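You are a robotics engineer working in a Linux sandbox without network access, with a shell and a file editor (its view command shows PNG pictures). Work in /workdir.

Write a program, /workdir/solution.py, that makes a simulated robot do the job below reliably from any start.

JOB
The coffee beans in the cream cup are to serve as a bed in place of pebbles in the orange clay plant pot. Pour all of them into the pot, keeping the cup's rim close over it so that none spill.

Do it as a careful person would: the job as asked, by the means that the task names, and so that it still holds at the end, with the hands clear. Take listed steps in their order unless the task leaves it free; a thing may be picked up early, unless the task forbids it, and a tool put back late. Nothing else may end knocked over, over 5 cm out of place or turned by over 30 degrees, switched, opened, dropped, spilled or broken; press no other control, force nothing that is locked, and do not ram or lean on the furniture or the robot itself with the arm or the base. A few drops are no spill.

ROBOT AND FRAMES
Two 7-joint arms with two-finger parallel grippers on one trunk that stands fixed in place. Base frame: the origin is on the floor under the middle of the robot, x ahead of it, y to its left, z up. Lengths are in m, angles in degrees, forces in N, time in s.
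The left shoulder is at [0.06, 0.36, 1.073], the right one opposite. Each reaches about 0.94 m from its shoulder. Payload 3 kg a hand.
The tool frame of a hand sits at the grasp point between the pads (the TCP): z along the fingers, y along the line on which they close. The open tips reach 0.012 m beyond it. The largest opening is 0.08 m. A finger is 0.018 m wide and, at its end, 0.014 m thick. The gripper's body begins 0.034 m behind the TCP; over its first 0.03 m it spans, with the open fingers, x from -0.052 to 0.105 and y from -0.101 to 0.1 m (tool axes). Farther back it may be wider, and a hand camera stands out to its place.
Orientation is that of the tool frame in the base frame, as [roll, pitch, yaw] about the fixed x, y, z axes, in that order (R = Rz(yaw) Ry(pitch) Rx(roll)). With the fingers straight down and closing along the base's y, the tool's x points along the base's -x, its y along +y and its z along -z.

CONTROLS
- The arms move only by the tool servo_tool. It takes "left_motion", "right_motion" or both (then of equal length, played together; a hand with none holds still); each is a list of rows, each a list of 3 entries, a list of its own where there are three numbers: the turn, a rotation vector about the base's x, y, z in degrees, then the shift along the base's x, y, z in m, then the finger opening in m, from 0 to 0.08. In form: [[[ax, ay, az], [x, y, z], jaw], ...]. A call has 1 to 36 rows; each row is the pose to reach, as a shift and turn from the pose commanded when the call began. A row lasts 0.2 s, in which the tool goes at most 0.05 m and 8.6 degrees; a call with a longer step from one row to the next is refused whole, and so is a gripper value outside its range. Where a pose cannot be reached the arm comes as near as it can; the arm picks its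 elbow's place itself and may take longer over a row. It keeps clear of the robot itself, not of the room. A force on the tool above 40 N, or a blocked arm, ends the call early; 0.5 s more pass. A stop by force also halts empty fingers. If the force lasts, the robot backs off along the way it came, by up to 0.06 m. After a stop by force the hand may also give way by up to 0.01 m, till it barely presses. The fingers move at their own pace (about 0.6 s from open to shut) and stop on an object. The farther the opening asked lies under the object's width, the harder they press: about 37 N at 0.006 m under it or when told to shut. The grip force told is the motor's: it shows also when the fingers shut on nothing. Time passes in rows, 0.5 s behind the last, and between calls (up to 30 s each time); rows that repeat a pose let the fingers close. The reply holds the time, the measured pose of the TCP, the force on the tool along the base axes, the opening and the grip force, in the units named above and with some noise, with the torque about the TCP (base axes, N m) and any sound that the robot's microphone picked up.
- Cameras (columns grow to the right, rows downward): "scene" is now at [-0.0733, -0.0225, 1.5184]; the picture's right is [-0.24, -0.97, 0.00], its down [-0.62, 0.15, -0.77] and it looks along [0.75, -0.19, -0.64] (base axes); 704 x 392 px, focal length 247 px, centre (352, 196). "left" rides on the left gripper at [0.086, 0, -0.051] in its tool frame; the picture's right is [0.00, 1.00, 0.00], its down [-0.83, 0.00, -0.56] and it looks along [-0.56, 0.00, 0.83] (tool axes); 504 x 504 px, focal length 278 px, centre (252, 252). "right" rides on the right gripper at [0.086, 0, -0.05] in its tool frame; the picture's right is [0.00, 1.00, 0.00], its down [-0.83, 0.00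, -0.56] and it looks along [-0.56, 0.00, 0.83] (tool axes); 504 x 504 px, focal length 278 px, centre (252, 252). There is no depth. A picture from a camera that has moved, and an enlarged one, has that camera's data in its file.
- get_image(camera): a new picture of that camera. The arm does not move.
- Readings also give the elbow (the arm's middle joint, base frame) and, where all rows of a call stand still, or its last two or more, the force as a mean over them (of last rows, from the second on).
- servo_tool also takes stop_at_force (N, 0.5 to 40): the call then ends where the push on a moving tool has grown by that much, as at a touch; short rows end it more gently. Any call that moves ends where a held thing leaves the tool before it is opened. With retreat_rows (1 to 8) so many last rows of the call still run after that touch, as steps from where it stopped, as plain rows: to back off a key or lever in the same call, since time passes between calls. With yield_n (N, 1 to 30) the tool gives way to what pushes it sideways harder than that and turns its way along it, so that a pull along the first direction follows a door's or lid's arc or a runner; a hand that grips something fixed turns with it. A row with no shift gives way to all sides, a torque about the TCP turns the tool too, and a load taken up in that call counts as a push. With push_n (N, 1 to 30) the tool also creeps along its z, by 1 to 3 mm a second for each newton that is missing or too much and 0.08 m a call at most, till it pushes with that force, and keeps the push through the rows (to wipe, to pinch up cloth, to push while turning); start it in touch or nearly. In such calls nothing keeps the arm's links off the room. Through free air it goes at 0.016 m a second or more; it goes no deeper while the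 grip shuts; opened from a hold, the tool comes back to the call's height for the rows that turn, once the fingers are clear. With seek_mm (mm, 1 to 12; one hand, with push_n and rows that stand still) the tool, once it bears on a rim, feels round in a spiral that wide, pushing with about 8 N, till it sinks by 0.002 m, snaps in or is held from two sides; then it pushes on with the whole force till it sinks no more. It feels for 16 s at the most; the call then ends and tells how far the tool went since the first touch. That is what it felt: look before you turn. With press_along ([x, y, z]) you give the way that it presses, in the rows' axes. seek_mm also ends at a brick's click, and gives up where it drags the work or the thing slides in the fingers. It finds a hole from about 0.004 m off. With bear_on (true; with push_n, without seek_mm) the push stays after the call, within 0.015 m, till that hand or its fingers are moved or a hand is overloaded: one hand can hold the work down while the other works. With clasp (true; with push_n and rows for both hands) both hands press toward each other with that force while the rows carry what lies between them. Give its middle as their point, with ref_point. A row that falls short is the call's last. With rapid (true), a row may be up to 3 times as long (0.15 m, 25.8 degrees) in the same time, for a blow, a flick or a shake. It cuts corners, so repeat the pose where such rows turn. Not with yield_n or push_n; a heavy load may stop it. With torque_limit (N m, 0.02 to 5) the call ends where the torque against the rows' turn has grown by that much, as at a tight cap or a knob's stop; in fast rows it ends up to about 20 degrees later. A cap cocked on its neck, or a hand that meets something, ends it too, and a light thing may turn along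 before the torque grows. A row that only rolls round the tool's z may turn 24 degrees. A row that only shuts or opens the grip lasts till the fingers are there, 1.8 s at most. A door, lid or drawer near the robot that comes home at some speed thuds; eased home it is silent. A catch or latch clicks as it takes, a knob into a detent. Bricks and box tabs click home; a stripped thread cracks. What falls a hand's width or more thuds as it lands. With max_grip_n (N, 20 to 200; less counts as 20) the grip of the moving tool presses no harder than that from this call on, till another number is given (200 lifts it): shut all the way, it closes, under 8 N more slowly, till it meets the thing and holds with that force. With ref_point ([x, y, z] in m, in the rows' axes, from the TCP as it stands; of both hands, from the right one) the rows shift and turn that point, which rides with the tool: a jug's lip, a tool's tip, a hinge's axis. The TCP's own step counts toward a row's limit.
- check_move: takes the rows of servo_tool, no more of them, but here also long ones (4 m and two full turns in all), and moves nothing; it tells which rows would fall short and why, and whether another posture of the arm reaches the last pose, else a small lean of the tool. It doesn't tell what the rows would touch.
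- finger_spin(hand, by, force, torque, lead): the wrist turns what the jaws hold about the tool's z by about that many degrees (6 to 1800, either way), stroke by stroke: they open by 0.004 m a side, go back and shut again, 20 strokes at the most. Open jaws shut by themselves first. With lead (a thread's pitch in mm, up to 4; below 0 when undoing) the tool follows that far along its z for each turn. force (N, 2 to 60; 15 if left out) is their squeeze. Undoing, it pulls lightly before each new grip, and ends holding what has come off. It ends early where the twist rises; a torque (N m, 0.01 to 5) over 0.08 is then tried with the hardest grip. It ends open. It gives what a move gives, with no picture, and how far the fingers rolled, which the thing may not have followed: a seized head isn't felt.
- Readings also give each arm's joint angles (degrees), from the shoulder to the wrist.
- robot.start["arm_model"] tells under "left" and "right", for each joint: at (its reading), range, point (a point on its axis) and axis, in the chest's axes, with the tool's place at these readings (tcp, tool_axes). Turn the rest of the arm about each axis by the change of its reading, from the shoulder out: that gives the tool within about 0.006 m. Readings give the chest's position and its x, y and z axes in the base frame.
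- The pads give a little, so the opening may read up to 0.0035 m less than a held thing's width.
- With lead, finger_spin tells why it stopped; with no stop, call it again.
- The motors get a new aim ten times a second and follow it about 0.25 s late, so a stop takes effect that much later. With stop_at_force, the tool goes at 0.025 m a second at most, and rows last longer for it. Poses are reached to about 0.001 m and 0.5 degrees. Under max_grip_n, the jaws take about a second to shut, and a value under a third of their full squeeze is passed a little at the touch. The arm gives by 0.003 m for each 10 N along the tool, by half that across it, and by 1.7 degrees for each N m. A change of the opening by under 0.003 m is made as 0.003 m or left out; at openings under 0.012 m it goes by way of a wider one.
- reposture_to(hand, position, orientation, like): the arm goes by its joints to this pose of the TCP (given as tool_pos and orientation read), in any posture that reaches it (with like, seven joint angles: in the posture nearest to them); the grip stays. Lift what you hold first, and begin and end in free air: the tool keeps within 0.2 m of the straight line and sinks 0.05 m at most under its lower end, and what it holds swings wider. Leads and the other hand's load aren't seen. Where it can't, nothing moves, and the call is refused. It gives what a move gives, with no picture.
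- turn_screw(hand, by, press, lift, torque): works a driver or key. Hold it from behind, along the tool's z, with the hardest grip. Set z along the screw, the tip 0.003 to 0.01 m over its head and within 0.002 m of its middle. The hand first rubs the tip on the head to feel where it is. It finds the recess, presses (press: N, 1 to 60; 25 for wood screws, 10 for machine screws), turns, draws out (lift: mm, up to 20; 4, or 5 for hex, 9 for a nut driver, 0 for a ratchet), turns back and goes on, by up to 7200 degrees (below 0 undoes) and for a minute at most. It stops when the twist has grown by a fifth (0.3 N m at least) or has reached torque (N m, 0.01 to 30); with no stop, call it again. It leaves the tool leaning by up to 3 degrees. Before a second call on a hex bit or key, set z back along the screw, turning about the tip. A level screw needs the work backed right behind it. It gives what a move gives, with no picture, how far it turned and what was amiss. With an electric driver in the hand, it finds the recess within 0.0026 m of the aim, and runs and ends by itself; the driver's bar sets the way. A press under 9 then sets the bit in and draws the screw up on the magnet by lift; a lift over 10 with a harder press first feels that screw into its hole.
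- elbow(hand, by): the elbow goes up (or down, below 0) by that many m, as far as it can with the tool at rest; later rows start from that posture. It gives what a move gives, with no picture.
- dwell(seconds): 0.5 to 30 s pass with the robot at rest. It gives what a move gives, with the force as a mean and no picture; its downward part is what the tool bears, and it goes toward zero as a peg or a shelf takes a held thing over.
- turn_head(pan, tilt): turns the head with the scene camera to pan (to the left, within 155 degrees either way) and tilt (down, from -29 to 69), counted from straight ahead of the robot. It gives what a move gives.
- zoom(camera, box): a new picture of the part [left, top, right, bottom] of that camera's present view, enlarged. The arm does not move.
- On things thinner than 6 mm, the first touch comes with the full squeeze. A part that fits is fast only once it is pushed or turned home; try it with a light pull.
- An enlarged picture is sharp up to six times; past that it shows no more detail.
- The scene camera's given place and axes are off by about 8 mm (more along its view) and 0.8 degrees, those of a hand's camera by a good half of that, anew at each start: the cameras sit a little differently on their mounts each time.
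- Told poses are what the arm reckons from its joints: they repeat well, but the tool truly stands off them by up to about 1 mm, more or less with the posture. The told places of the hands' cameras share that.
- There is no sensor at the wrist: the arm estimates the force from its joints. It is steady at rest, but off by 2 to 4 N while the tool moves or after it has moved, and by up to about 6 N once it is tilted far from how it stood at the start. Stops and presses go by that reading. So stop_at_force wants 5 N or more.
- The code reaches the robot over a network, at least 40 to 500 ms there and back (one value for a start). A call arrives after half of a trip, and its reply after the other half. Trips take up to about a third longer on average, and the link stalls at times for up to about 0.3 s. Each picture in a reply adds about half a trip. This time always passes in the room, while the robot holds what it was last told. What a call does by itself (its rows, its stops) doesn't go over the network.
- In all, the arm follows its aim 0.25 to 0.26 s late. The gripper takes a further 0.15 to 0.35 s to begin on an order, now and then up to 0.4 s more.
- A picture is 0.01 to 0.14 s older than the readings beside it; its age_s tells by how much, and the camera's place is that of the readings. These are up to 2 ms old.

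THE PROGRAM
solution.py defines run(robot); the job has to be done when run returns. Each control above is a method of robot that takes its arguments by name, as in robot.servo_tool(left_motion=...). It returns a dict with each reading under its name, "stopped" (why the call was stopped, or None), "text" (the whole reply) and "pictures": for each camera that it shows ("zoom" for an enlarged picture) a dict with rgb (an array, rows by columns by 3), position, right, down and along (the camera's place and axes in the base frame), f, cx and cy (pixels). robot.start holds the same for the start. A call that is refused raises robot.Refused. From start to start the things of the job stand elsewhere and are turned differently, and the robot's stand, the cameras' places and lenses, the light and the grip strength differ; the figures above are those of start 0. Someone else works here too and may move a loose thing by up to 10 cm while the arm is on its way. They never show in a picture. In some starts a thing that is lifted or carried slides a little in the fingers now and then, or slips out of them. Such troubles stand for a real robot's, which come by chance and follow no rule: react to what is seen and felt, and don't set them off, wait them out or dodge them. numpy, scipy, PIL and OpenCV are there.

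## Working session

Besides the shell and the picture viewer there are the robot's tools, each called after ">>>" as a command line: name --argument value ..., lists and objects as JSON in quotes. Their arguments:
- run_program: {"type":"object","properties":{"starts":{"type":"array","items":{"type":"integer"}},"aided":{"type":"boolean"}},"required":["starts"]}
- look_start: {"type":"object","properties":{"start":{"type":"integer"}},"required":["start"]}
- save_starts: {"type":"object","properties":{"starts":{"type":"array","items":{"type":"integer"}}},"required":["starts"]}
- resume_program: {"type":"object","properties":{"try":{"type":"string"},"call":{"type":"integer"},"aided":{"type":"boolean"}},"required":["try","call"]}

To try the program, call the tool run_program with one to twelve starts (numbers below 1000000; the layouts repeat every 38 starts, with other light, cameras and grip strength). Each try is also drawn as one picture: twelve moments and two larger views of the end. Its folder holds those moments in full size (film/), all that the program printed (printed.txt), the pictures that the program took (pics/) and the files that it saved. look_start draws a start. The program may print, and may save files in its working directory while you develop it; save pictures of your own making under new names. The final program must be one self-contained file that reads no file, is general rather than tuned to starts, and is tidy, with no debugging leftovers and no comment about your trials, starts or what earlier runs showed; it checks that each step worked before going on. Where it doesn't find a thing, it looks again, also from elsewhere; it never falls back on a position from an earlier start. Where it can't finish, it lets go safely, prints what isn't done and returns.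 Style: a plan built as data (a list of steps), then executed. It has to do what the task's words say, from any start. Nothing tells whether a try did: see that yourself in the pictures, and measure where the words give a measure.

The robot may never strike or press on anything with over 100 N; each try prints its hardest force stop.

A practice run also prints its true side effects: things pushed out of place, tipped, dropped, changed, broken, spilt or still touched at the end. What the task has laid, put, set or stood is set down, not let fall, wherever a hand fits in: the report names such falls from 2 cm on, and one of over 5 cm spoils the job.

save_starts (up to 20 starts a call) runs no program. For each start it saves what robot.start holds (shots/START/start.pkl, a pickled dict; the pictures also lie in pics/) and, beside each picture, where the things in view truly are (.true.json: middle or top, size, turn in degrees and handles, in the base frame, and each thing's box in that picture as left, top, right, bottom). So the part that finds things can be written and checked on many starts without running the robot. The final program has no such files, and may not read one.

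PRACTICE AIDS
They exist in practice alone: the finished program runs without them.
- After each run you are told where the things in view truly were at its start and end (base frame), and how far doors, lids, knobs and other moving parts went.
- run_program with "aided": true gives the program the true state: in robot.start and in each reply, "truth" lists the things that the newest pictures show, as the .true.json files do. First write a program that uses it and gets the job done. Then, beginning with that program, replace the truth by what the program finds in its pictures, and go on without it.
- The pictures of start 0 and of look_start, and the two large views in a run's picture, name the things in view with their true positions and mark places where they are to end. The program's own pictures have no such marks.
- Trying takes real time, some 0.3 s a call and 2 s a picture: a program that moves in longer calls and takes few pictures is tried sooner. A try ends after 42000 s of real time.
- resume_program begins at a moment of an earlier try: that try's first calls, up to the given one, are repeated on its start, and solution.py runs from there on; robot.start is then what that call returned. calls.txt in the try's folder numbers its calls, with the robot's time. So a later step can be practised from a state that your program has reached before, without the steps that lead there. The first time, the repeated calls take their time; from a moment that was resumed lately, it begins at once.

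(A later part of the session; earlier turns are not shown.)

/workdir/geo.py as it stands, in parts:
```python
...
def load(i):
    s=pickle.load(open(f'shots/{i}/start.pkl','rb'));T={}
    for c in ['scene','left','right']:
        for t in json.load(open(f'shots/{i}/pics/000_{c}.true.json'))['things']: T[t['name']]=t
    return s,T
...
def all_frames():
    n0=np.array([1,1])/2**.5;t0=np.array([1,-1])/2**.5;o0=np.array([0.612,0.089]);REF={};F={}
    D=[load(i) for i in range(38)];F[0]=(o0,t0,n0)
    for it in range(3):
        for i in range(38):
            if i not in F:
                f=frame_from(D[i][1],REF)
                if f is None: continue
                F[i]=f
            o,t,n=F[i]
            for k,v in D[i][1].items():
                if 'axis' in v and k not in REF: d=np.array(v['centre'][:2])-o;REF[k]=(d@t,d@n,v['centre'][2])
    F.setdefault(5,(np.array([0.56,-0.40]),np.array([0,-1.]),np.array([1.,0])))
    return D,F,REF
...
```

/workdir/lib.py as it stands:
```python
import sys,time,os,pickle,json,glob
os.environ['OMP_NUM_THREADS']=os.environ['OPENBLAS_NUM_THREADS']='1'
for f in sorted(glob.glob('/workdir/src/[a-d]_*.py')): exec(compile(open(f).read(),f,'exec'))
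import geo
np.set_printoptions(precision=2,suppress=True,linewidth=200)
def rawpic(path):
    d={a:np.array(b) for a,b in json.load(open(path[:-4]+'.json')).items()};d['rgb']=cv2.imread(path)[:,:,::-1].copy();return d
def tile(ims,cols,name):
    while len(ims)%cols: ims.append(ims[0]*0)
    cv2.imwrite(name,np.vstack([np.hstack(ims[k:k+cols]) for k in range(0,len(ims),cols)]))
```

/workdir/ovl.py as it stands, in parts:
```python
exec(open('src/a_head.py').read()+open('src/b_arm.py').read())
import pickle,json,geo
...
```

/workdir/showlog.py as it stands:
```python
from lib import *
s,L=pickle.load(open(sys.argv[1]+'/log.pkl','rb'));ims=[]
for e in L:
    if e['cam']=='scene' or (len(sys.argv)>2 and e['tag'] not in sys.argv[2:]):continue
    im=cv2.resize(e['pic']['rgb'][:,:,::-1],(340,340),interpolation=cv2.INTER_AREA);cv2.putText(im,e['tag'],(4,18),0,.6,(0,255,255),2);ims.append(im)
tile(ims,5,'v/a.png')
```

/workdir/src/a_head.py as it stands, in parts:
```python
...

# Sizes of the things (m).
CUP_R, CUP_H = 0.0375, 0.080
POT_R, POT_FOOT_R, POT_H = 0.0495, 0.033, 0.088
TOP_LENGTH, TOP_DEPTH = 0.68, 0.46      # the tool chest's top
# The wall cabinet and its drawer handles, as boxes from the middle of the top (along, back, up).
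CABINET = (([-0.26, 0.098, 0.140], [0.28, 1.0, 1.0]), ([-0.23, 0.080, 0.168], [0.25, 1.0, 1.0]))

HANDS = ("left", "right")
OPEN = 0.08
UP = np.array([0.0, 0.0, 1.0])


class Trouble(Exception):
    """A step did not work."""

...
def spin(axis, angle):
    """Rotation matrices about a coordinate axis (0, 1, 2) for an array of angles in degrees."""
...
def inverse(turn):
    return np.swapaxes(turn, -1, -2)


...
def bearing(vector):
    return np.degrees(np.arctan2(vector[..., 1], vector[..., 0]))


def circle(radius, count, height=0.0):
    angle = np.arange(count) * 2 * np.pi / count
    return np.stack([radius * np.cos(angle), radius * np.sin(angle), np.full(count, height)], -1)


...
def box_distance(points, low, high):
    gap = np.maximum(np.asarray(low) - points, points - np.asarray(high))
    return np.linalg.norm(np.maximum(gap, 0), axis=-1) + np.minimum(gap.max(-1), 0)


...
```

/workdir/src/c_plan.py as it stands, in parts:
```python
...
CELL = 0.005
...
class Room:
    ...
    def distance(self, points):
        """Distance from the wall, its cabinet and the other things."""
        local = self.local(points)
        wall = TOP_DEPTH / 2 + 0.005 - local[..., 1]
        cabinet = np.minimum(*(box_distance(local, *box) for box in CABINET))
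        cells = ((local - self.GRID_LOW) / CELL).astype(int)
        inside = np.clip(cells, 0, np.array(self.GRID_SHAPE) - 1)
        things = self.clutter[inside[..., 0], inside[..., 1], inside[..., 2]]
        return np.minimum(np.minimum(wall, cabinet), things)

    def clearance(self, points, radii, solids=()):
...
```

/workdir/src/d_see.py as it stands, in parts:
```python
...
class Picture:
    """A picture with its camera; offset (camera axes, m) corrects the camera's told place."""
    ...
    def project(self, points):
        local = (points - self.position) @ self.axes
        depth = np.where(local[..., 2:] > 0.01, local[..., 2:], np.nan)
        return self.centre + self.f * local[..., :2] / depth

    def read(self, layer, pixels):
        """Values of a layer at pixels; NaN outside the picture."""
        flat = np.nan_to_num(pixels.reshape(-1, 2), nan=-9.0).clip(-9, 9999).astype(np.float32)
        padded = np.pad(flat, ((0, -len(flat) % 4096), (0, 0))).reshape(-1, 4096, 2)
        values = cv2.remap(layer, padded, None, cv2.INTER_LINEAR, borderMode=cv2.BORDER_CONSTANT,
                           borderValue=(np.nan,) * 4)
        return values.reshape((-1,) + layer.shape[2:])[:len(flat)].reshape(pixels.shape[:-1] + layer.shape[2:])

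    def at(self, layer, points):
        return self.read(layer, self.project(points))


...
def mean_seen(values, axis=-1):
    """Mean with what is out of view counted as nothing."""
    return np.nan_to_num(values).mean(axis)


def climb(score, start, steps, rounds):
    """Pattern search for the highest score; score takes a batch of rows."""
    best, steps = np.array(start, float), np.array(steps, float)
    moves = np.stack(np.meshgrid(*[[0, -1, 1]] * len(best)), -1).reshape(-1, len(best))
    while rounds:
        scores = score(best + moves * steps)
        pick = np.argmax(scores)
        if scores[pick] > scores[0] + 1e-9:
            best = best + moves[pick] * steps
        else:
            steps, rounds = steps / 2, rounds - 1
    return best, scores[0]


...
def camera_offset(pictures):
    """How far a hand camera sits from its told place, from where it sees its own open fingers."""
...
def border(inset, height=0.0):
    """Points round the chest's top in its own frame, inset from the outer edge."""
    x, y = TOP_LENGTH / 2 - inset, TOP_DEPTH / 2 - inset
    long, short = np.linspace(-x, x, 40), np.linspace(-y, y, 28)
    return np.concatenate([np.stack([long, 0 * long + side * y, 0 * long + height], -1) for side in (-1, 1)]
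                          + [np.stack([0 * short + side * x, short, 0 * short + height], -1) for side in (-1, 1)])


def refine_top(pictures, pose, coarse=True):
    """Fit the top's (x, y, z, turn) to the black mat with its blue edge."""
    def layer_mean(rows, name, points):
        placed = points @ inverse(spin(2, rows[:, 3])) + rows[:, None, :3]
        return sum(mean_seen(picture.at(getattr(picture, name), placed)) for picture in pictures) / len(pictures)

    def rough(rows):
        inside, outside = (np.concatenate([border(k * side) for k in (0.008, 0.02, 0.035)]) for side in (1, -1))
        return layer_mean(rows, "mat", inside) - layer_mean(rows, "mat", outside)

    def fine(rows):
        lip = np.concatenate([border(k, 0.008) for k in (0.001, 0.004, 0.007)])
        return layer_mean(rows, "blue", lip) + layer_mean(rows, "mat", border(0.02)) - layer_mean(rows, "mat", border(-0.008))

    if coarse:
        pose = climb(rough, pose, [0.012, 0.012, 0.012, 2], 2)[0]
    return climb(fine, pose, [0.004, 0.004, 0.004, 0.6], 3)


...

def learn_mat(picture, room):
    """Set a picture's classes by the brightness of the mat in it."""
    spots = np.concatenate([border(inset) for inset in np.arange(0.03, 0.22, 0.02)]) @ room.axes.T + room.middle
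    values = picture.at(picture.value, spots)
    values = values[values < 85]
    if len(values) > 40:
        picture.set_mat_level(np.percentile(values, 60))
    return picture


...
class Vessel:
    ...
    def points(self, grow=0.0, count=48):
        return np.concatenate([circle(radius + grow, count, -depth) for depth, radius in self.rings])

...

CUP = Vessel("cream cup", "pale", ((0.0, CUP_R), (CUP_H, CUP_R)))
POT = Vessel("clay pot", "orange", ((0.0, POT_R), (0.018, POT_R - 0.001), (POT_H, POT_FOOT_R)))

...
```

View /workdir/v/a.png

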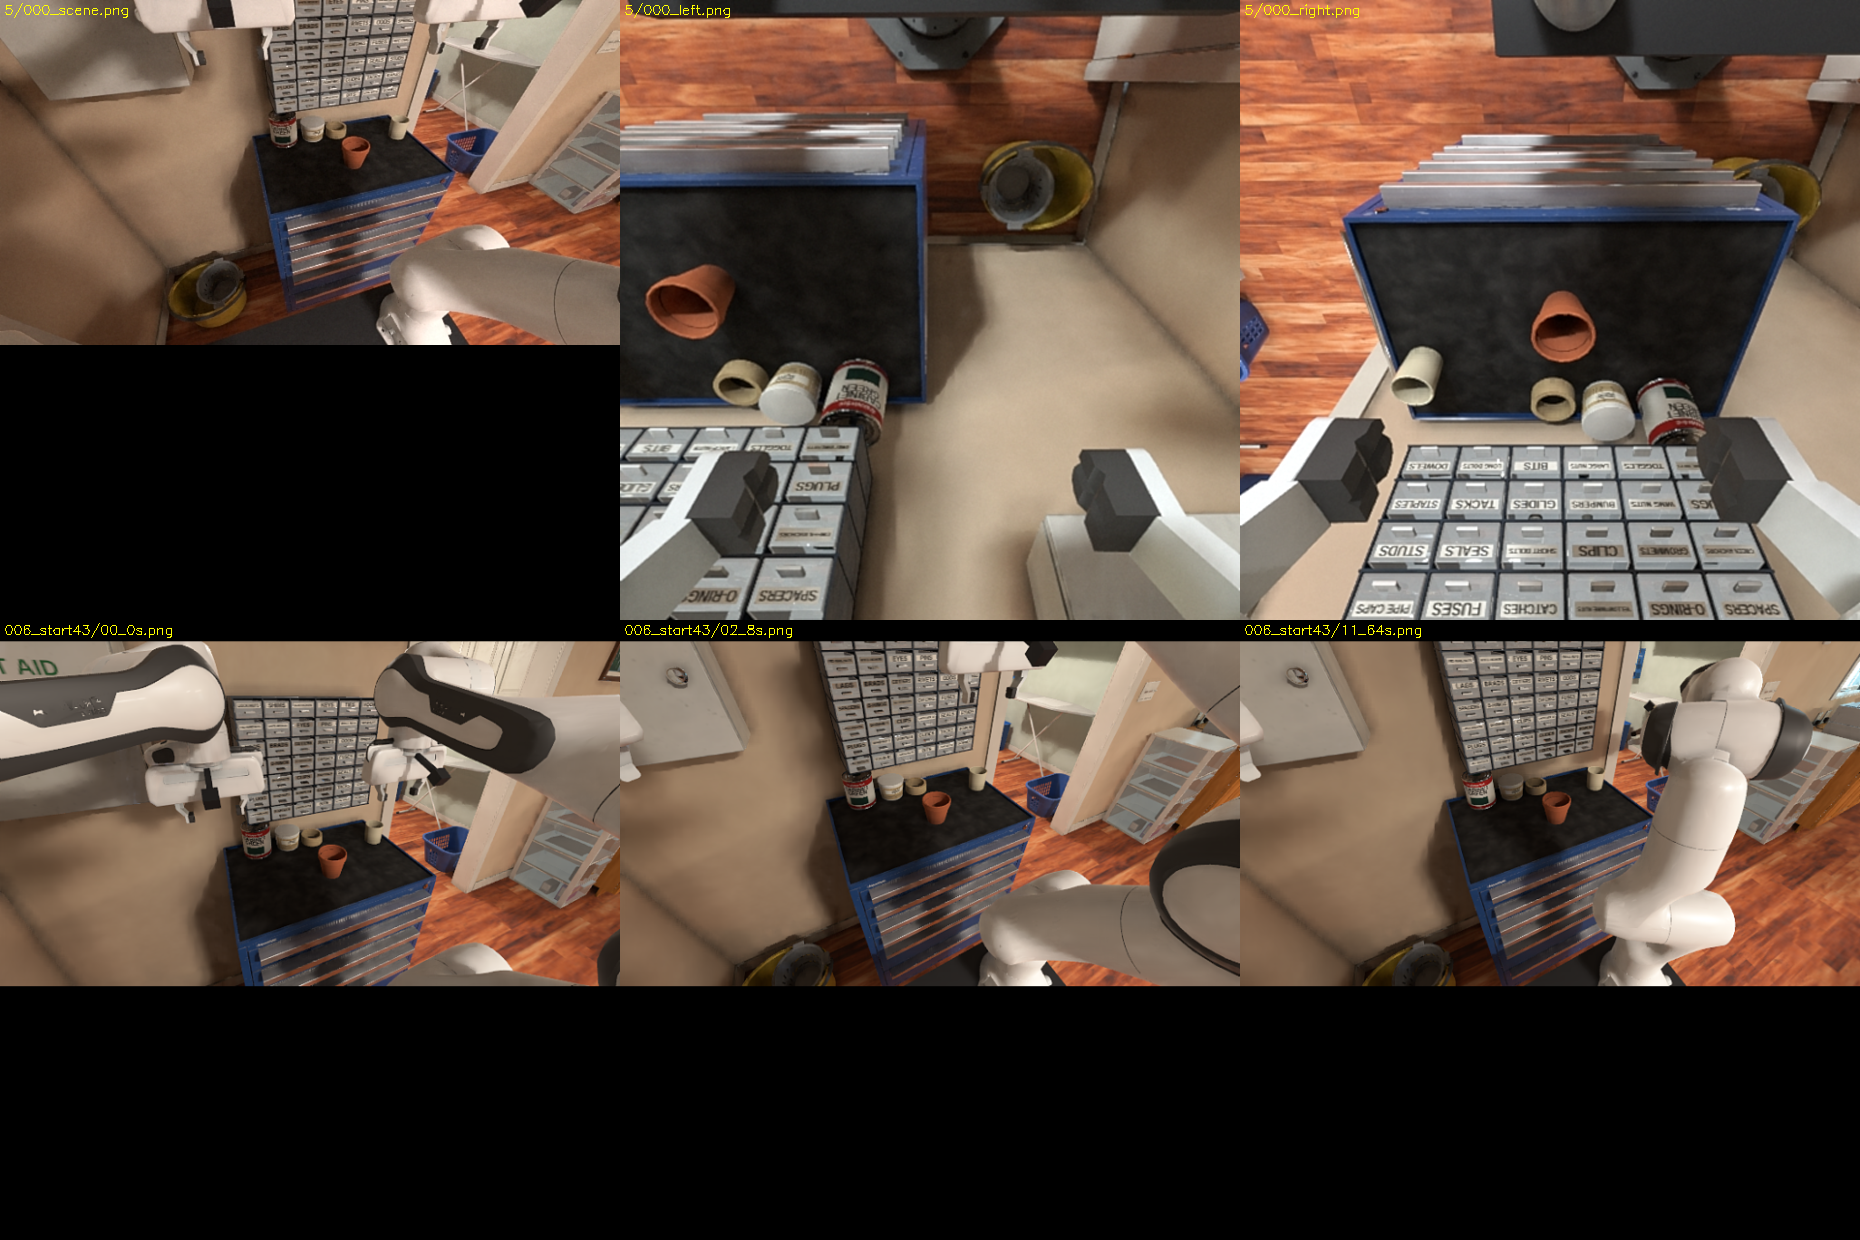

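```bash
cd /workdir && cat > t_ovl.py <<'E'
from lib import *
s,T=geo.load(5)
P=Picture(s['pictures']['left']);S=Picture(s['pictures']['scene'])
def hit(P,u,v,axis,val):
    d=P.axes@np.array([(u-P.centre[0])/P.f,(v-P.centre[1])/P.f,1]);return P.position+d*(val-P.position[axis])/d[axis]
k=504/620
print('floor corner',hit(P,(1085-620)*k,243*k,2,0),'door',hit(P,(1085-620)*k,80*k,2,0),hit(P,(1125-620)*k,85*k,2,0))
for x in (0.70,0.72,0.75):print('aid',x,hit(P,(1043-620)*k,517*k,0,x),hit(S,48*704/620,100*704/620,0,x),hit(S,188*704/620,85*704/620,0,x))
ims=[]
for run in ('39','42','47','51'):
    s,L=pickle.load(open(f'runs/006_start{run}/log.pkl','rb'));off=camera_offset([Picture(s['pictures']['right'])])[0];print(off*1e3)
    for e in L:
        if e['tag'] in('high','standoff','near','t50'):
            P=Picture(e['pic'],off);im=cv2.resize(e['pic']['rgb'][:,:,::-1],None,fx=3,fy=3,interpolation=cv2.INTER_CUBIC);im=(255*(im/255.)**0.6).astype('u1')
            V,nm=(POT,'clay pot') if e['tag']=='t50' else (CUP,'coffee bean cup')
            rim=np.array(e['T'][nm]['centre'])+V.height/2*UP;u=(P.project(V.points()+rim)+.5)*3
            for x in u:cv2.circle(im,tuple(x.astype(int)),2,(0,255,0),-1)
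            c=(u.min(0)+u.max(0))/2;w=np.ptp(u,axis=0).max()*1.2
            ims.append(cv2.resize(cv2.getRectSubPix(im,(int(w),int(w)),tuple(map(float,c))),(400,400),interpolation=cv2.INTER_AREA))
tile(ims,4,'v/a.png')
E
python t_ovl.py; for r in 39 42 46 47 48 51 69; do echo $r; grep -E "shut|lift2|t70|t130|down" runs/006_start$r/notes.txt | sed 's/cup \[[^]]*\]//; s/pot.*//' | tr '\n' ';'; sed -n '/shut/{x;p};h' runs/006_start$r/notes.txt | awk '{print $(NF-3),$(NF-2)}'; done
```

```text
floor corner [0.88 0.7  0.  ] door [0.26 0.54 0.  ] [0.27 0.68 0.  ]
aid 0.7 [0.7  0.12 1.27] [0.7  0.46 1.25] [0.7  0.11 1.25]
aid 0.72 [0.72 0.12 1.26] [0.72 0.48 1.24] [0.72 0.12 1.24]
aid 0.75 [0.75 0.13 1.24] [0.75 0.49 1.23] [0.75 0.12 1.23]
[-0.56 -0.87 -0.56]
[0.88 2.63 3.94]
[-1.19 -2.31  0.94]
[-4.25  5.44 -6.94]
39
    shut  tilt 0 in tool [-19.2   0.2  18.3] ;    lift2  tilt 0 in tool [-19.   -0.   18.6] ;    t70  tilt 70 in tool [-18.8   0.1  18.1] ;    t130  tilt 130 in tool [-18.8   0.2  18.2] ;    down  tilt 0 in tool [-19.2  -0.3  18.3] ;0.0729 31.0
42
    shut  tilt 0 in tool [-19.   -0.4  18. ] ;    lift2  tilt 0 in tool [-18.9  -0.2  18.2] ;    t70  tilt 71 in tool [-18.1  -0.1  20.9] ;    t130  tilt 130 in tool [-17.8  -0.3  21.4] ;    down  tilt 4 in tool [-12.4  -0.5  19.5] ;0.074 36.9
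46
    shut  tilt 0 in tool [-19.4   0.6  20.5] ;    lift2  tilt 0 in tool [-19.4   0.2  20.3] ;    t70  tilt 70 in tool [-18.1   1.   20.7] ;    t130  tilt 130 in tool [-17.5   0.3  20.2] ;    down  tilt 0 in tool [-19.1   0.1  20.8] ;0.0741 22.1
47
    shut  tilt 0 in tool [-19.6   0.2  18.7] ;    lift2  tilt 0 in tool [-19.4  -0.2  18.9] ;    t70  tilt 70 in tool [-19.1   0.6  19. ] ;    t130  tilt 130 in tool [-19.5  -0.5  18.8] ;    down  tilt 0 in tool [-19.5  -0.   19.3] ;0.0742 36.0
48
    shut  tilt 0 in tool [-19.8  -0.3  19.9] ;    lift2  tilt 0 in tool [-19.6   0.2  20. ] ;    t70  tilt 70 in tool [-19.1   0.1  19.6] ;    t130  tilt 130 in tool [-19.8   0.2  20.5] ;    down  tilt 0 in tool [-19.4  -0.4  20.4] ;0.0733 35.4
51
    shut  tilt 0 in tool [-19.8   0.1  20.2] ;    lift2  tilt 0 in tool [-19.6  -0.2  20.5] ;    t70  tilt 70 in tool [-17.7  -1.   22.7] ;    t130  tilt 126 in tool [-14.3  -0.4  25.4] ;    down  tilt 1 in tool [-14.2  -0.   21.2] ;0.0738 42.7
69
    shut  tilt 0 in tool [-19.3   1.6  18.5] ;    lift2  tilt 0 in tool [-18.8   1.   18.1] ;    t70  tilt 70 in tool [-17.7  -0.5  17.8] ;    t130  tilt 130 in tool [-19.   -0.1  17.6] ;    down  tilt 3 in tool [-12.8   1.4  15.8] ;0.0732 42.8
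```

View /workdir/v/a.png

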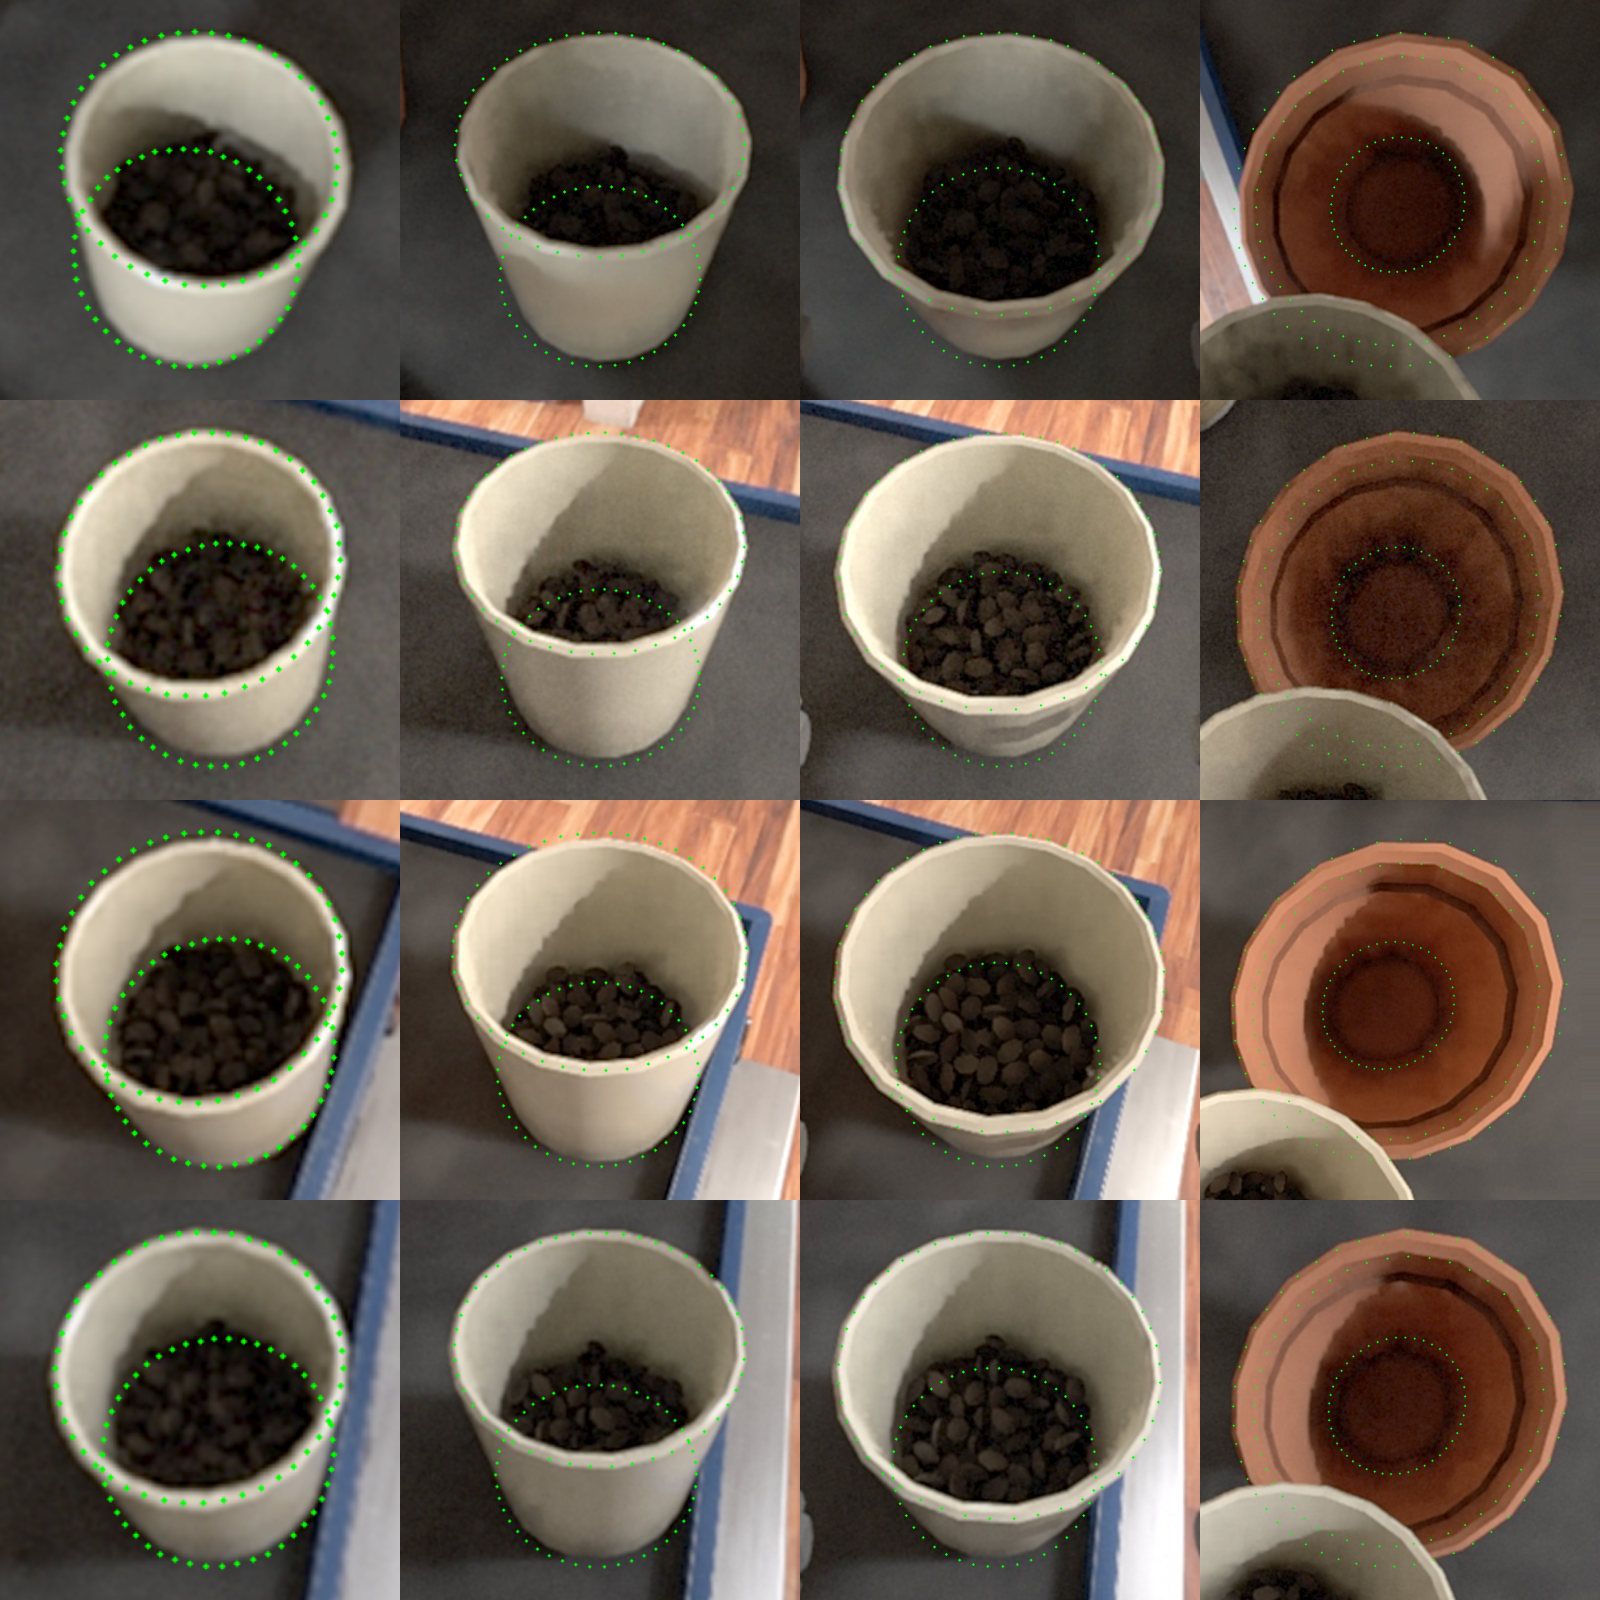

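```bash
cd /workdir && for r in 42 51 69; do echo $r; grep -A1 -m1 '^\[' runs/006_start$r/notes.txt | tr '\n' ' ' | cut -c1-230; echo; sed -n '/shut/,$p' runs/006_start$r/notes.txt | grep -v -E "liftL| sc " | sed 's/pot.*//; s/\] \[[^]]*\] F/] F/; s/stopped in.*/STOP/' | cut -c1-120 | paste - - ; done; python showlog.py runs/006_start51 shut over t50 t70 t100 t130 up down end
```

```text
42
[-5.1947e+01  2.3491e+01 -1.5982e+01  4.8354e+01 -4.0759e+01 -1.5380e+01   2.0000e-03 -0.0000e+00  4.0000e-03  0.0000e+00  1.0000e-03  8.0000e-03] [ -3.  26.  52. 109. -96.  75. -59.] 0.24755110356122387 [1.  2.  1.4 3.2 1.4 1. ] 

    shut cup [0.721, -0.061, 1.0] tilt 0 in tool [-19.   -0.4  18. ] 	30.2 err [0.2 0.2 0.3] F [0.4, -0.2, -2.2] [0.17, 0.3, -0.12] 0.074 36.6 None []
    lift1 cup [0.722, -0.061, 1.017] tilt 0 in tool [-18.5  -0.6  17.9] 	33.1 err [ 0.3 -0.2  0.1] F [-0.3, -0.4, -1.2] [0.18, 0.33, -0.14] 0.074 37.2 None []
    lift2 cup [0.719, -0.065, 1.105] tilt 0 in tool [-18.9  -0.2  18.2] 	39.8 err [-0.7  0.6  0. ] F [0.2, -1.4, -1.5] [0.16, 0.22, -0.04] 0.0734 34.3 None []
    over cup [0.433, 0.239, 1.105] tilt 1 in tool [-18.   -0.2  19.8] 	45.0 err [0.1 0.4 0.2] F [-0.3, -0.7, -1.9] [0.21, 0.07, -0.04] 0.0728 32.9 None []
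    t50 cup [0.428, 0.277, 1.082] tilt 50 in tool [-17.4   0.2  21.8] 	47.7 err [ 0.4 -1.3 -0.2] F [-0.2, -0.3, -0.7] [0.21, -0.02, -0.02] 0.0728 32.9 None []
    t70 cup [0.441, 0.283, 1.088] tilt 71 in tool [-18.1  -0.1  20.9] 	51.3 err [-0.   0.3  0.2] F [0.2, 0.2, -0.6] [-0.07, 0.13, -0.02] 0.0728 32.7 None []
    t100 cup [0.463, 0.275, 1.098] tilt 101 in tool [-17.3  -0.7  21. ] 	54.9 err [0.2 0.  0.5] F [-0.8, -0.6, -0.1] [-0.04, 0.05, -0.33] 0.0728 32.7 None []
    t130 cup [0.485, 0.256, 1.109] tilt 130 in tool [-17.8  -0.3  21.4] 	61.2 err [-0.6  0.5 -1. ] F [0.3, -0.5, -1.5] [0.01, 0.31, -0.17] 0.0728 33.2 None []
    up cup [0.434, 0.239, 1.103] tilt 1 in tool [-18.4  -0.   21.1] 	66.9 err [-0.  -0.1  0.2] F [0.6, 0.6, -0.3] [0.25, 0.32, -0.14] 0.072 30.4 None []
68.7 err [-0.3  0.1  0.9] F [1.3, 1.7, 2.0] [0.22, 0.24, -0.25] 0.072 30.6 None []	    down cup [0.725, -0.063, 1.003] tilt 4 in tool [-12.4  -0.5  19.5] 
71.3 err [ 0.   0.1 -0.9] F [1.8, 1.1, 0.9] [0.3, 0.4, -0.21] 0.08 0.0 None []	73.8 err [ 0.1 -0.5  0. ] F [1.8, -1.1, 0.4] [0.23, 0.31, -0.12] 0.08 0.0 None []
75.8 err [0.8 0.1 0. ] F [1.2, -0.2, -0.8] [0.07, 0.28, -0.09] 0.08 0.1 None []	    end cup [0.724, -0.062, 1.0] tilt 0 in tool [-152.5  -29.5  173.4] 
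51
[-6.4667e+01  2.7176e+01 -2.4139e+01  1.1281e+01 -3.5190e+00 -1.8106e+01   1.0000e-03 -3.0000e-03  1.0000e-03  5.0000e-03  0.0000e+00  0.0000e+00] [ 59.  13.  -6. 114. -68.  71. -58.] 0.26352185522316973 [0.9 1.  2.7 0.9 1.5 1. ] 

    shut cup [0.611, -0.03, 1.0] tilt 0 in tool [-19.8   0.1  20.2] 	30.8 err [-0.2 -0.1 -1. ] F [2.6, 1.0, -3.3] [0.02, 0.1, 0.01] 0.0738 43.4 None []
    lift1 cup [0.611, -0.03, 1.013] tilt 0 in tool [-19.5  -0.3  20.4] 	33.1 err [-0.3 -0.3  0.1] F [3.8, 1.0, -1.3] [0.12, 0.16, -0.35] 0.0738 43.2 None []
    lift2 cup [0.61, -0.031, 1.096] tilt 0 in tool [-19.6  -0.2  20.5] 	38.2 err [ 0.1 -0.2  0.1] F [2.7, 0.0, -0.9] [0.01, 0.18, 0.0] 0.0738 43.0 None []
    over cup [0.777, 0.02, 1.097] tilt 0 in tool [-19.1  -0.4  19.2] 	43.4 err [-0.1  0.6  0.5] F [1.8, 1.0, -2.4] [0.0, 0.33, 0.09] 0.0729 38.8 None []
    t50 cup [0.775, 0.037, 1.084] tilt 50 in tool [-18.   -0.6  22.5] 	46.1 err [ 0.2  0.5 -1.2] F [1.3, 2.0, -4.0] [-0.05, 0.06, 0.17] 0.0729 39.1 None []
    t70 cup [0.783, 0.033, 1.087] tilt 70 in tool [-17.7  -1.   22.7] 	49.7 err [ 0.2 -1.   1.1] F [-1.4, 1.9, -4.5] [0.14, 0.01, -0.07] 0.0729 39.3 None []
    t100 cup [0.802, 0.018, 1.098] tilt 100 in tool [-17.9  -0.1  23.4] 	53.3 err [-0.1  0.5 -0.5] F [-3.4, 2.9, -4.6] [0.22, 0.05, -0.2] 0.0727 38.3 None []
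    t130 cup [0.82, -0.004, 1.104] tilt 126 in tool [-14.3  -0.4  25.4] 	59.6 err [-0.4 -0.3 -0.5] F [2.3, 2.0, 1.0] [0.18, 0.44, -0.27] 0.0727 37.9 None []
    up cup [0.782, 0.019, 1.098] tilt 4 in tool [-15.2  -1.5  23.3] 	63.4 err [0.4 0.2 0.3] F [4.5, 1.3, -0.4] [0.16, 0.24, -0.23] 0.0725 37.4 None []
65.1 err [ 0.2 -0.2  1. ] F [4.0, 1.4, 2.5] [-0.07, 0.3, -0.32] 0.0725 36.7 None []	    down cup [0.614, -0.032, 1.001] tilt 1 in tool [-14.2  -0.   21.2] 
67.7 err [ 0.1  0.2 -1. ] F [4.3, 2.4, 1.2] [-0.16, 0.28, -0.36] 0.08 0.0 None []	70.3 err [-1.2  0.2  0.1] F [4.0, 0.7, 1.6] [0.09, 0.23, -0.21] 0.08 0.0 None []
72.2 err [1.1 0.1 0.2] F [2.8, 1.6, 0.9] [0.19, 0.26, -0.12] 0.08 0.0 None []	    end cup [0.615, -0.032, 1.0] tilt 0 in tool [-148.7  -28.6  182.1] 
69
[-4.0937e+01  2.1863e+01 -2.4737e+01 -3.5410e+00 -9.9440e+00 -2.4541e+01   1.0000e-03 -0.0000e+00  1.2000e-02  3.0000e-03  1.0000e-03  5.0000e-03] [  6. -16.  34. 148. -89.  47. -49.] 0.3943707197039212 [0.9 1.5 1.2 3.  1.1 1. ] 

    shut cup [0.578, -0.153, 1.0] tilt 0 in tool [-19.3   1.6  18.5] 	32.1 err [0.1 0.6 0.5] F [-0.1, 2.2, -0.6] [-0.07, -0.01, -0.36] 0.0732 42.5 None []
    lift1 cup [0.578, -0.153, 1.016] tilt 0 in tool [-18.9   1.5  18.7] 	35.2 err [-0.6 -0.3 -0.3] F [0.8, 4.3, -2.3] [-0.29, -0.08, -0.71] 0.0732 43.2 None []
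    lift2 cup [0.565, -0.153, 1.102] tilt 0 in tool [-18.8   1.   18.1] 	42.2 err [ 0.2 -0.8  0.2] F [0.1, 1.0, -0.7] [0.09, -0.01, -0.24] 0.0732 43.1 None []
    over cup [0.48, 0.232, 1.102] tilt 0 in tool [-19.1   0.3  18.9] 	47.5 err [-0.4  0.8 -0.1] F [-1.8, 3.4, -1.1] [-0.4, -0.15, -0.27] 0.0732 43.1 None []
    t50 cup [0.48, 0.25, 1.083] tilt 50 in tool [-17.4   0.3  18.7] 	50.4 err [0.4 0.4 0.5] F [-1.9, 1.8, -3.8] [-0.22, -0.07, -0.16] 0.0732 42.4 None []
    t70 cup [0.49, 0.246, 1.091] tilt 70 in tool [-17.7  -0.5  17.8] 	54.1 err [-0.4 -1.  -0.1] F [-1.3, 3.9, -0.3] [-0.5, 0.19, -0.13] 0.0732 42.6 None []
    t100 cup [0.509, 0.228, 1.1] tilt 100 in tool [-17.9  -0.3  17.9] 	57.8 err [ 0.4  0.4 -0.1] F [-0.5, 3.1, -2.8] [0.16, 0.24, -0.32] 0.0732 43.3 None []
    t130 cup [0.522, 0.202, 1.111] tilt 130 in tool [-19.   -0.1  17.6] 	64.3 err [ 0.3 -0.6  0. ] F [-1.7, 2.6, -1.3] [-0.19, -0.08, -0.23] 0.0728 41.1 None []
    up cup [0.481, 0.232, 1.103] tilt 2 in tool [-17.6  -0.1  19.3] 	70.2 err [-0.6  1.4 -0.8] F [-1.5, 2.7, 0.3] [-0.1, 0.07, -0.28] 0.0722 38.6 None []
72.0 err [ 0.3 -0.6 -0. ] F [-1.4, 3.8, 0.2] [-0.22, 0.1, -0.31] 0.0722 38.4 None []	    down cup [0.578, -0.154, 1.003] tilt 3 in tool [-12.8   1.4  15.8] 
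74.5 err [ 0.1 -0.1  0.1] F [-1.6, 2.4, 1.0] [-0.17, 0.06, -0.2] 0.08 0.0 None []	77.3 err [-0.5 -0.3  0.2] F [0.1, 2.3, -0.6] [-0.19, -0.13, -0.28] 0.08 0.1 None []
79.3 err [0.5 0.2 0.3] F [-0.6, 2.3, -0.8] [-0.26, -0.21, -0.4] 0.08 0.0 None []	    end cup [0.578, -0.154, 1.0] tilt 0 in tool [-147.4   -7.4  186.5] 
```

View /workdir/v/a.png

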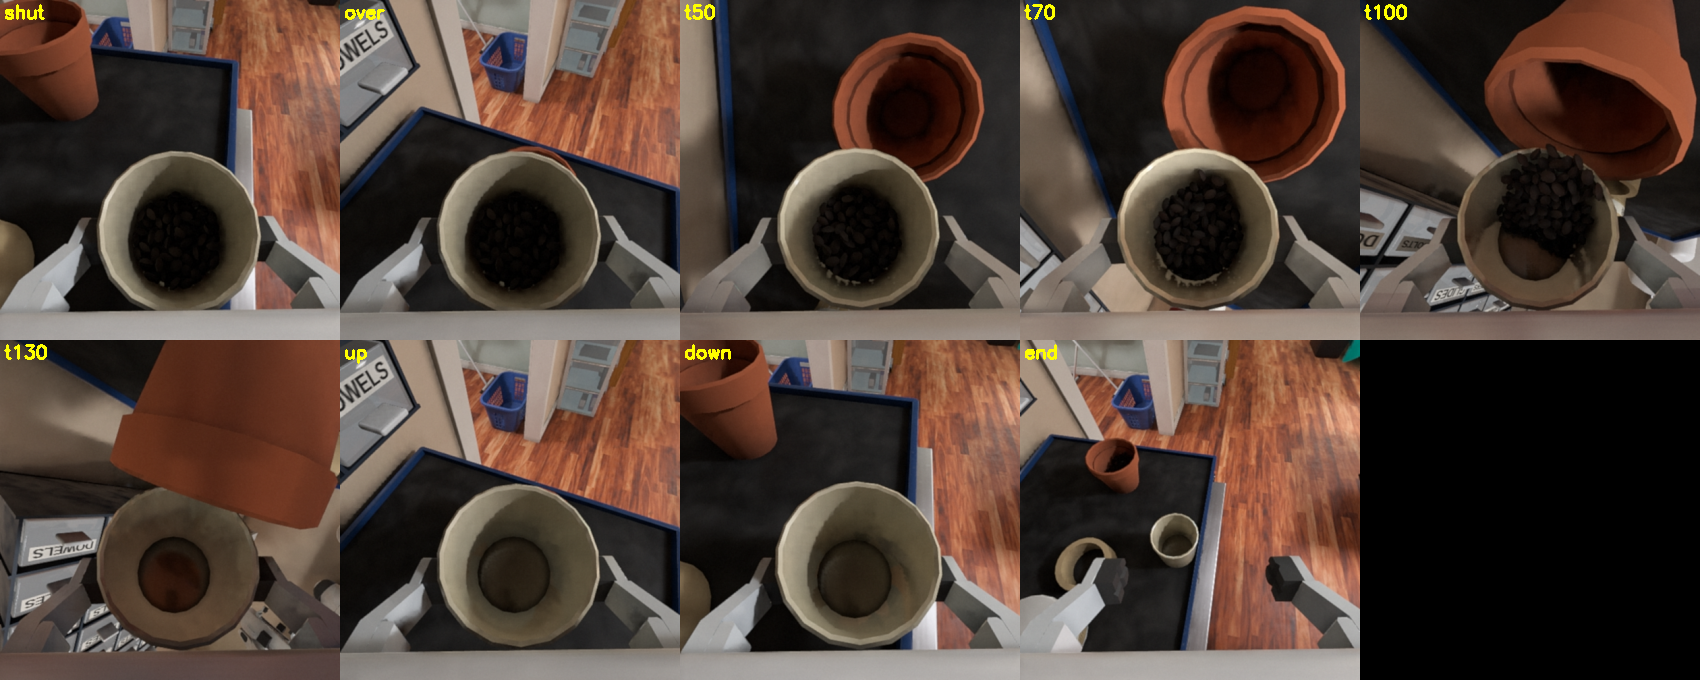

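```bash
cd /workdir && python - <<'E'
import re
p='src/a_head.py';s=open(p).read()
old=s[s.index('# Sizes of the things'):s.index('HANDS =')]
new='''# Sizes of the things (m).
CUP_R, CUP_H = 0.0375, 0.080
POT_R, POT_H = 0.0495, 0.088
TOP_LENGTH, TOP_DEPTH, TOP_HEIGHT = 0.68, 0.46, 0.96      # of the tool chest
# What stands round the chest, as boxes from the middle of its top (along the wall, toward it, up).
FIXTURES = (
    ([-9.0, 0.235, -9.0], [9.0, 9.0, 9.0]),        # back wall
    ([-9.0, -9.0, -9.0], [-0.89, 9.0, 9.0]),       # side wall with its door
    ([-0.26, 0.098, 0.140], [0.28, 9.0, 9.0]),     # drawer cabinet
    ([-0.23, 0.080, 0.168], [0.25, 9.0, 9.0]),     # its handles
    ([-9.0, 0.070, 0.250], [-0.47, 9.0, 9.0]),     # first aid cabinet
)

'''
open(p,'w').write(s.replace(old,new))
p='src/c_plan.py';s=open(p).read()
s=s.replace('''        """Distance from the wall, its cabinet and the other things."""
        local = self.local(points)
        wall = TOP_DEPTH / 2 + 0.005 - local[..., 1]
        cabinet = np.minimum(*(box_distance(local, *box) for box in CABINET))
        cells = ((local - self.GRID_LOW) / CELL).astype(int)
        inside = np.clip(cells, 0, np.array(self.GRID_SHAPE) - 1)
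        things = self.clutter[inside[..., 0], inside[..., 1], inside[..., 2]]
        return np.minimum(np.minimum(wall, cabinet), things)
''','''        """Distance from the fixtures and from the other things on the top."""
        local = self.local(points)
        gap = np.minimum.reduce([box_distance(local, *box) for box in FIXTURES])
        if self.clutter is None:
            return gap
        cells = np.clip(((local - self.GRID_LOW) / CELL).astype(int), 0, np.array(self.GRID_SHAPE) - 1)
        return np.minimum(gap, self.clutter[cells[..., 0], cells[..., 1], cells[..., 2]])
''')
open(p,'w').write(s)
p='src/d_see.py';s=open(p).read()
old=s[s.index('def refine_top'):s.index('def learn_mat')]
new='''def top_fit(pictures, poses, reach):
    """How well the black mat and its blue edge fit tops at poses (x, y, turn); the edge may be reach off."""
    middles = np.c_[poses[:, :2], np.full(len(poses), TOP_HEIGHT)][:, None]
    inside, edge, outside = (border(*where) @ inverse(spin(2, poses[:, 2])) + middles
                             for where in ((0.014 + reach, 0.0), (0.005, 0.008), (-0.004 - reach, 0.008)))
    total = 0
    for picture in pictures:
        blur = reach * picture.f / np.linalg.norm(middles[0] - picture.position)
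        blue = picture.at(cv2.GaussianBlur(picture.blue, (0, 0), blur / 2), edge)
        step = picture.at(picture.mat, inside) * (1 - picture.at(picture.mat, outside))
        total = total + mean_seen(step * (0.3 + blue))
    return total / len(pictures)


def refine_top(pictures, pose, turn=1.0):
    for reach in (0.016, 0.008, 0.003):
        pose, score = climb(lambda poses: top_fit(pictures, poses, reach), pose,
                            [reach / 2, reach / 2, 80 * reach * turn], 2)
    return pose, score


def find_top(pictures):
    """The chest's top as (x, y, turn), with its second axis pointing away from the robot, and a score."""
    step = 0.015
    x, y = np.meshgrid(np.arange(-0.3, 1.6, step), np.arange(-1.3, 1.3, step), indexing="ij")
    plane = np.stack([x, y, 0 * x + TOP_HEIGHT], -1)
    around = np.stack(np.meshgrid(*[np.arange(-34, 35) * step] * 2, indexing="ij"), -1)
    mat = sum(np.nan_to_num(picture.at(picture.mat, plane) - 0.3) for picture in pictures)
    blue = sum(np.nan_to_num(picture.at(cv2.dilate(picture.blue, np.ones((1 + int(picture.f / 40),) * 2)), plane))
               for picture in pictures)
    found = []
    for turn in range(0, 180, 5):
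        beyond = (np.abs(around @ spin(2, turn)[:2, :2]) - [TOP_LENGTH / 2, TOP_DEPTH / 2]).max(-1)
        inner, edge, outer = (part.astype(np.float32) / part.sum() for part in (
            beyond < -0.02, np.abs(beyond) < 0.012, np.abs(beyond - 0.035) < 0.025))
        match = (cv2.filter2D(mat, -1, inner - outer, borderType=cv2.BORDER_CONSTANT)
                 + cv2.filter2D(blue, -1, 1.5 * edge - 3 * inner, borderType=cv2.BORDER_CONSTANT))
        best = np.unravel_index(np.argmax(match), match.shape)
        found.append((match[best], x[best], y[best], turn))
    pose, score = max((refine_top(pictures, row[1:]) for row in sorted(found)[-5:]), key=lambda fit: fit[1])
    if spin(2, pose[2])[:2, 1] @ pose[:2] < 0:
        pose[2] -= 180
    return pose, score


'''
s=s.replace(old,new)
s=s.replace('''CUP = Vessel("cream cup", "pale", ((0.0, CUP_R), (CUP_H, CUP_R)))
POT = Vessel("clay pot", "orange", ((0.0, POT_R), (0.018, POT_R - 0.001), (POT_H, POT_FOOT_R)))''','''CUP = Vessel("cream cup", "pale", ((0.0, CUP_R), (CUP_H, 0.034)))
POT = Vessel("clay pot", "orange", ((0.0, POT_R), (0.018, POT_R - 0.001), (POT_H, 0.033)))''')
open(p,'w').write(s)
p='geo.py';s=open(p).read();s=s.replace('np.array([0.56,-0.40])','np.array([0.496,-0.368])');open(p,'w').write(s)
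E
cat > t_top.py <<'E'
from lib import *
D,F,REF=geo.all_frames()
if not os.path.exists('offs.pkl'): pickle.dump({i:{h:camera_offset([Picture(D[i][0]['pictures'][h])])[0] for h in HANDS} for i in range(38)},open('offs.pkl','wb'))
O=pickle.load(open('offs.pkl','rb'))
for i in range(38):
    s,T=D[i];t0=time.time()
    pics=[Picture(s['pictures']['scene'])]+[Picture(s['pictures'][h],O[i][h]) for h in HANDS]
    pose,sc=find_top(pics);o,t,n=F[i];d=pose[:2]-o
    print(f'{i}: {d@t*1e3:.0f} {d@n*1e3:.0f} {pose[2]-bearing(t):.1f} s{sc:.2f} {time.time()-t0:.0f}s',end=' | ' if i%4<3 else '\n')
E
python t_top.py
```

```text
Still running in the background as job /tmp/bash_jobs.1000/b2e26c06672f (pid 2242).
```

```bash
cd /workdir; J=/tmp/bash_jobs.1000/b2e26c06672f; cat $J/rc $J/stdout $J/stderr; ps aux | grep t_top | head -3; grep -n "def top_fit" src/d_see.py; ls offs.pkl
```

```text
agent     2365  0.0  0.0   4320  2596 ?        S    14:57   0:00 grep t_top
107:def top_fit(pictures, poses, reach):
offs.pklcat: /tmp/bash_jobs.1000/b2e26c06672f/rc: No such file or directory
```

```bash
cd /workdir && kill -- -$(cat /tmp/bash_jobs.1000/b2e26c06672f/pid); python - <<'E'
p='src/d_see.py';s=open(p).read()
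old=s[s.index('def top_fit'):s.index('def find_top')]
new='''def refine_top(pictures, pose, turn=1.0):
    """Fit the top's (x, y, turn) to the black mat with its blue edge; also gives a score."""
    def score(poses):
        middles = np.c_[poses[:, :2], np.full(len(poses), TOP_HEIGHT)][:, None]
        inside, edge, outside = (border(*where) @ inverse(spin(2, poses[:, 2])) + middles
                                 for where in ((0.014 + reach, 0.0), (0.005, 0.008), (-0.004 - reach, 0.008)))
        steps = [picture.at(picture.mat, inside) * (1 - picture.at(picture.mat, outside)) * (0.3 + picture.at(blue, edge))
                 for picture, blue in zip(pictures, blues)]
        return mean_seen(np.concatenate(steps, 1))

    for reach in (0.016, 0.008, 0.003):
        blues = [cv2.GaussianBlur(picture.blue, (0, 0), 0.7 * reach * picture.f) for picture in pictures]
        pose, best = climb(score, pose, [reach / 2, reach / 2, 80 * reach * turn], 2)
    return pose, best


'''
s=s.replace(old,new)
s=s.replace('''    while rounds:
        scores = score(best + moves * steps)
        pick = np.argmax(scores)
        if scores[pick] > scores[0] + 1e-9:
            best = best + moves[pick] * steps
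        else:
            steps, rounds = steps / 2, rounds - 1
    return best, scores[0]
''','''    for _ in range(rounds):
        for _ in range(25):
            scores = score(best + moves * steps)
            if scores.max() <= scores[0]:
                break
            best = best + moves[np.argmax(scores)] * steps
        steps = steps / 2
    return best, scores.max()
''')
open(p,'w').write(s)
E
timeout 400 python -u t_top.py
```

```text
0: -3 100 0.5 s0.39 0s | 1: -5 99 -0.7 s0.29 0s | 2: -2 100 0.2 s0.45 0s | 3: -3 98 -1.0 s0.40 0s
4: 1 98 -0.2 s0.52 0s | 5: 1 103 -0.2 s0.45 0s | 6: 1 100 -0.1 s0.43 0s | 7: -8 102 0.5 s0.31 0s
8: 1 101 -0.4 s0.52 0s | 9: -1 104 0.0 s0.35 0s | 10: -1 99 -0.0 s0.56 0s | 11: 1 104 -0.2 s0.56 0s
12: -4 97 0.5 s0.40 0s | 13: 1 102 0.3 s0.46 0s | 14: -9 102 -0.1 s0.37 0s | 15: -3 99 -0.2 s0.41 0s
16: -3 101 0.2 s0.47 0s | 17: -3 102 0.3 s0.43 0s | 18: 4 99 -0.4 s0.38 0s | 19: 2 99 0.1 s0.36 0s
20: -4 101 -0.0 s0.44 0s | 21: -1 107 -0.3 s0.49 0s | 22: -1 102 0.3 s0.46 0s | 23: 2 98 0.1 s0.51 0s
24: 0 98 -0.0 s0.42 0s | 25: 3 101 0.6 s0.37 0s | 26: 3 109 -1.0 s0.57 0s | 27: -2 100 0.2 s0.53 0s
28: -1 101 -0.5 s0.35 0s | 29: -4 104 -0.7 s0.33 0s | 30: -5 100 0.1 s0.50 0s | 31: -0 101 1.2 s0.23 0s
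32: -9 98 0.1 s0.37 0s | 33: -2 101 -1.2 s0.38 0s | 34: -2 103 -0.2 s0.46 0s | 35: -2 96 0.1 s0.39 0s
36: -3 100 -0.3 s0.51 0s | 37: -1 99 -0.2 s0.38 0s | 
```

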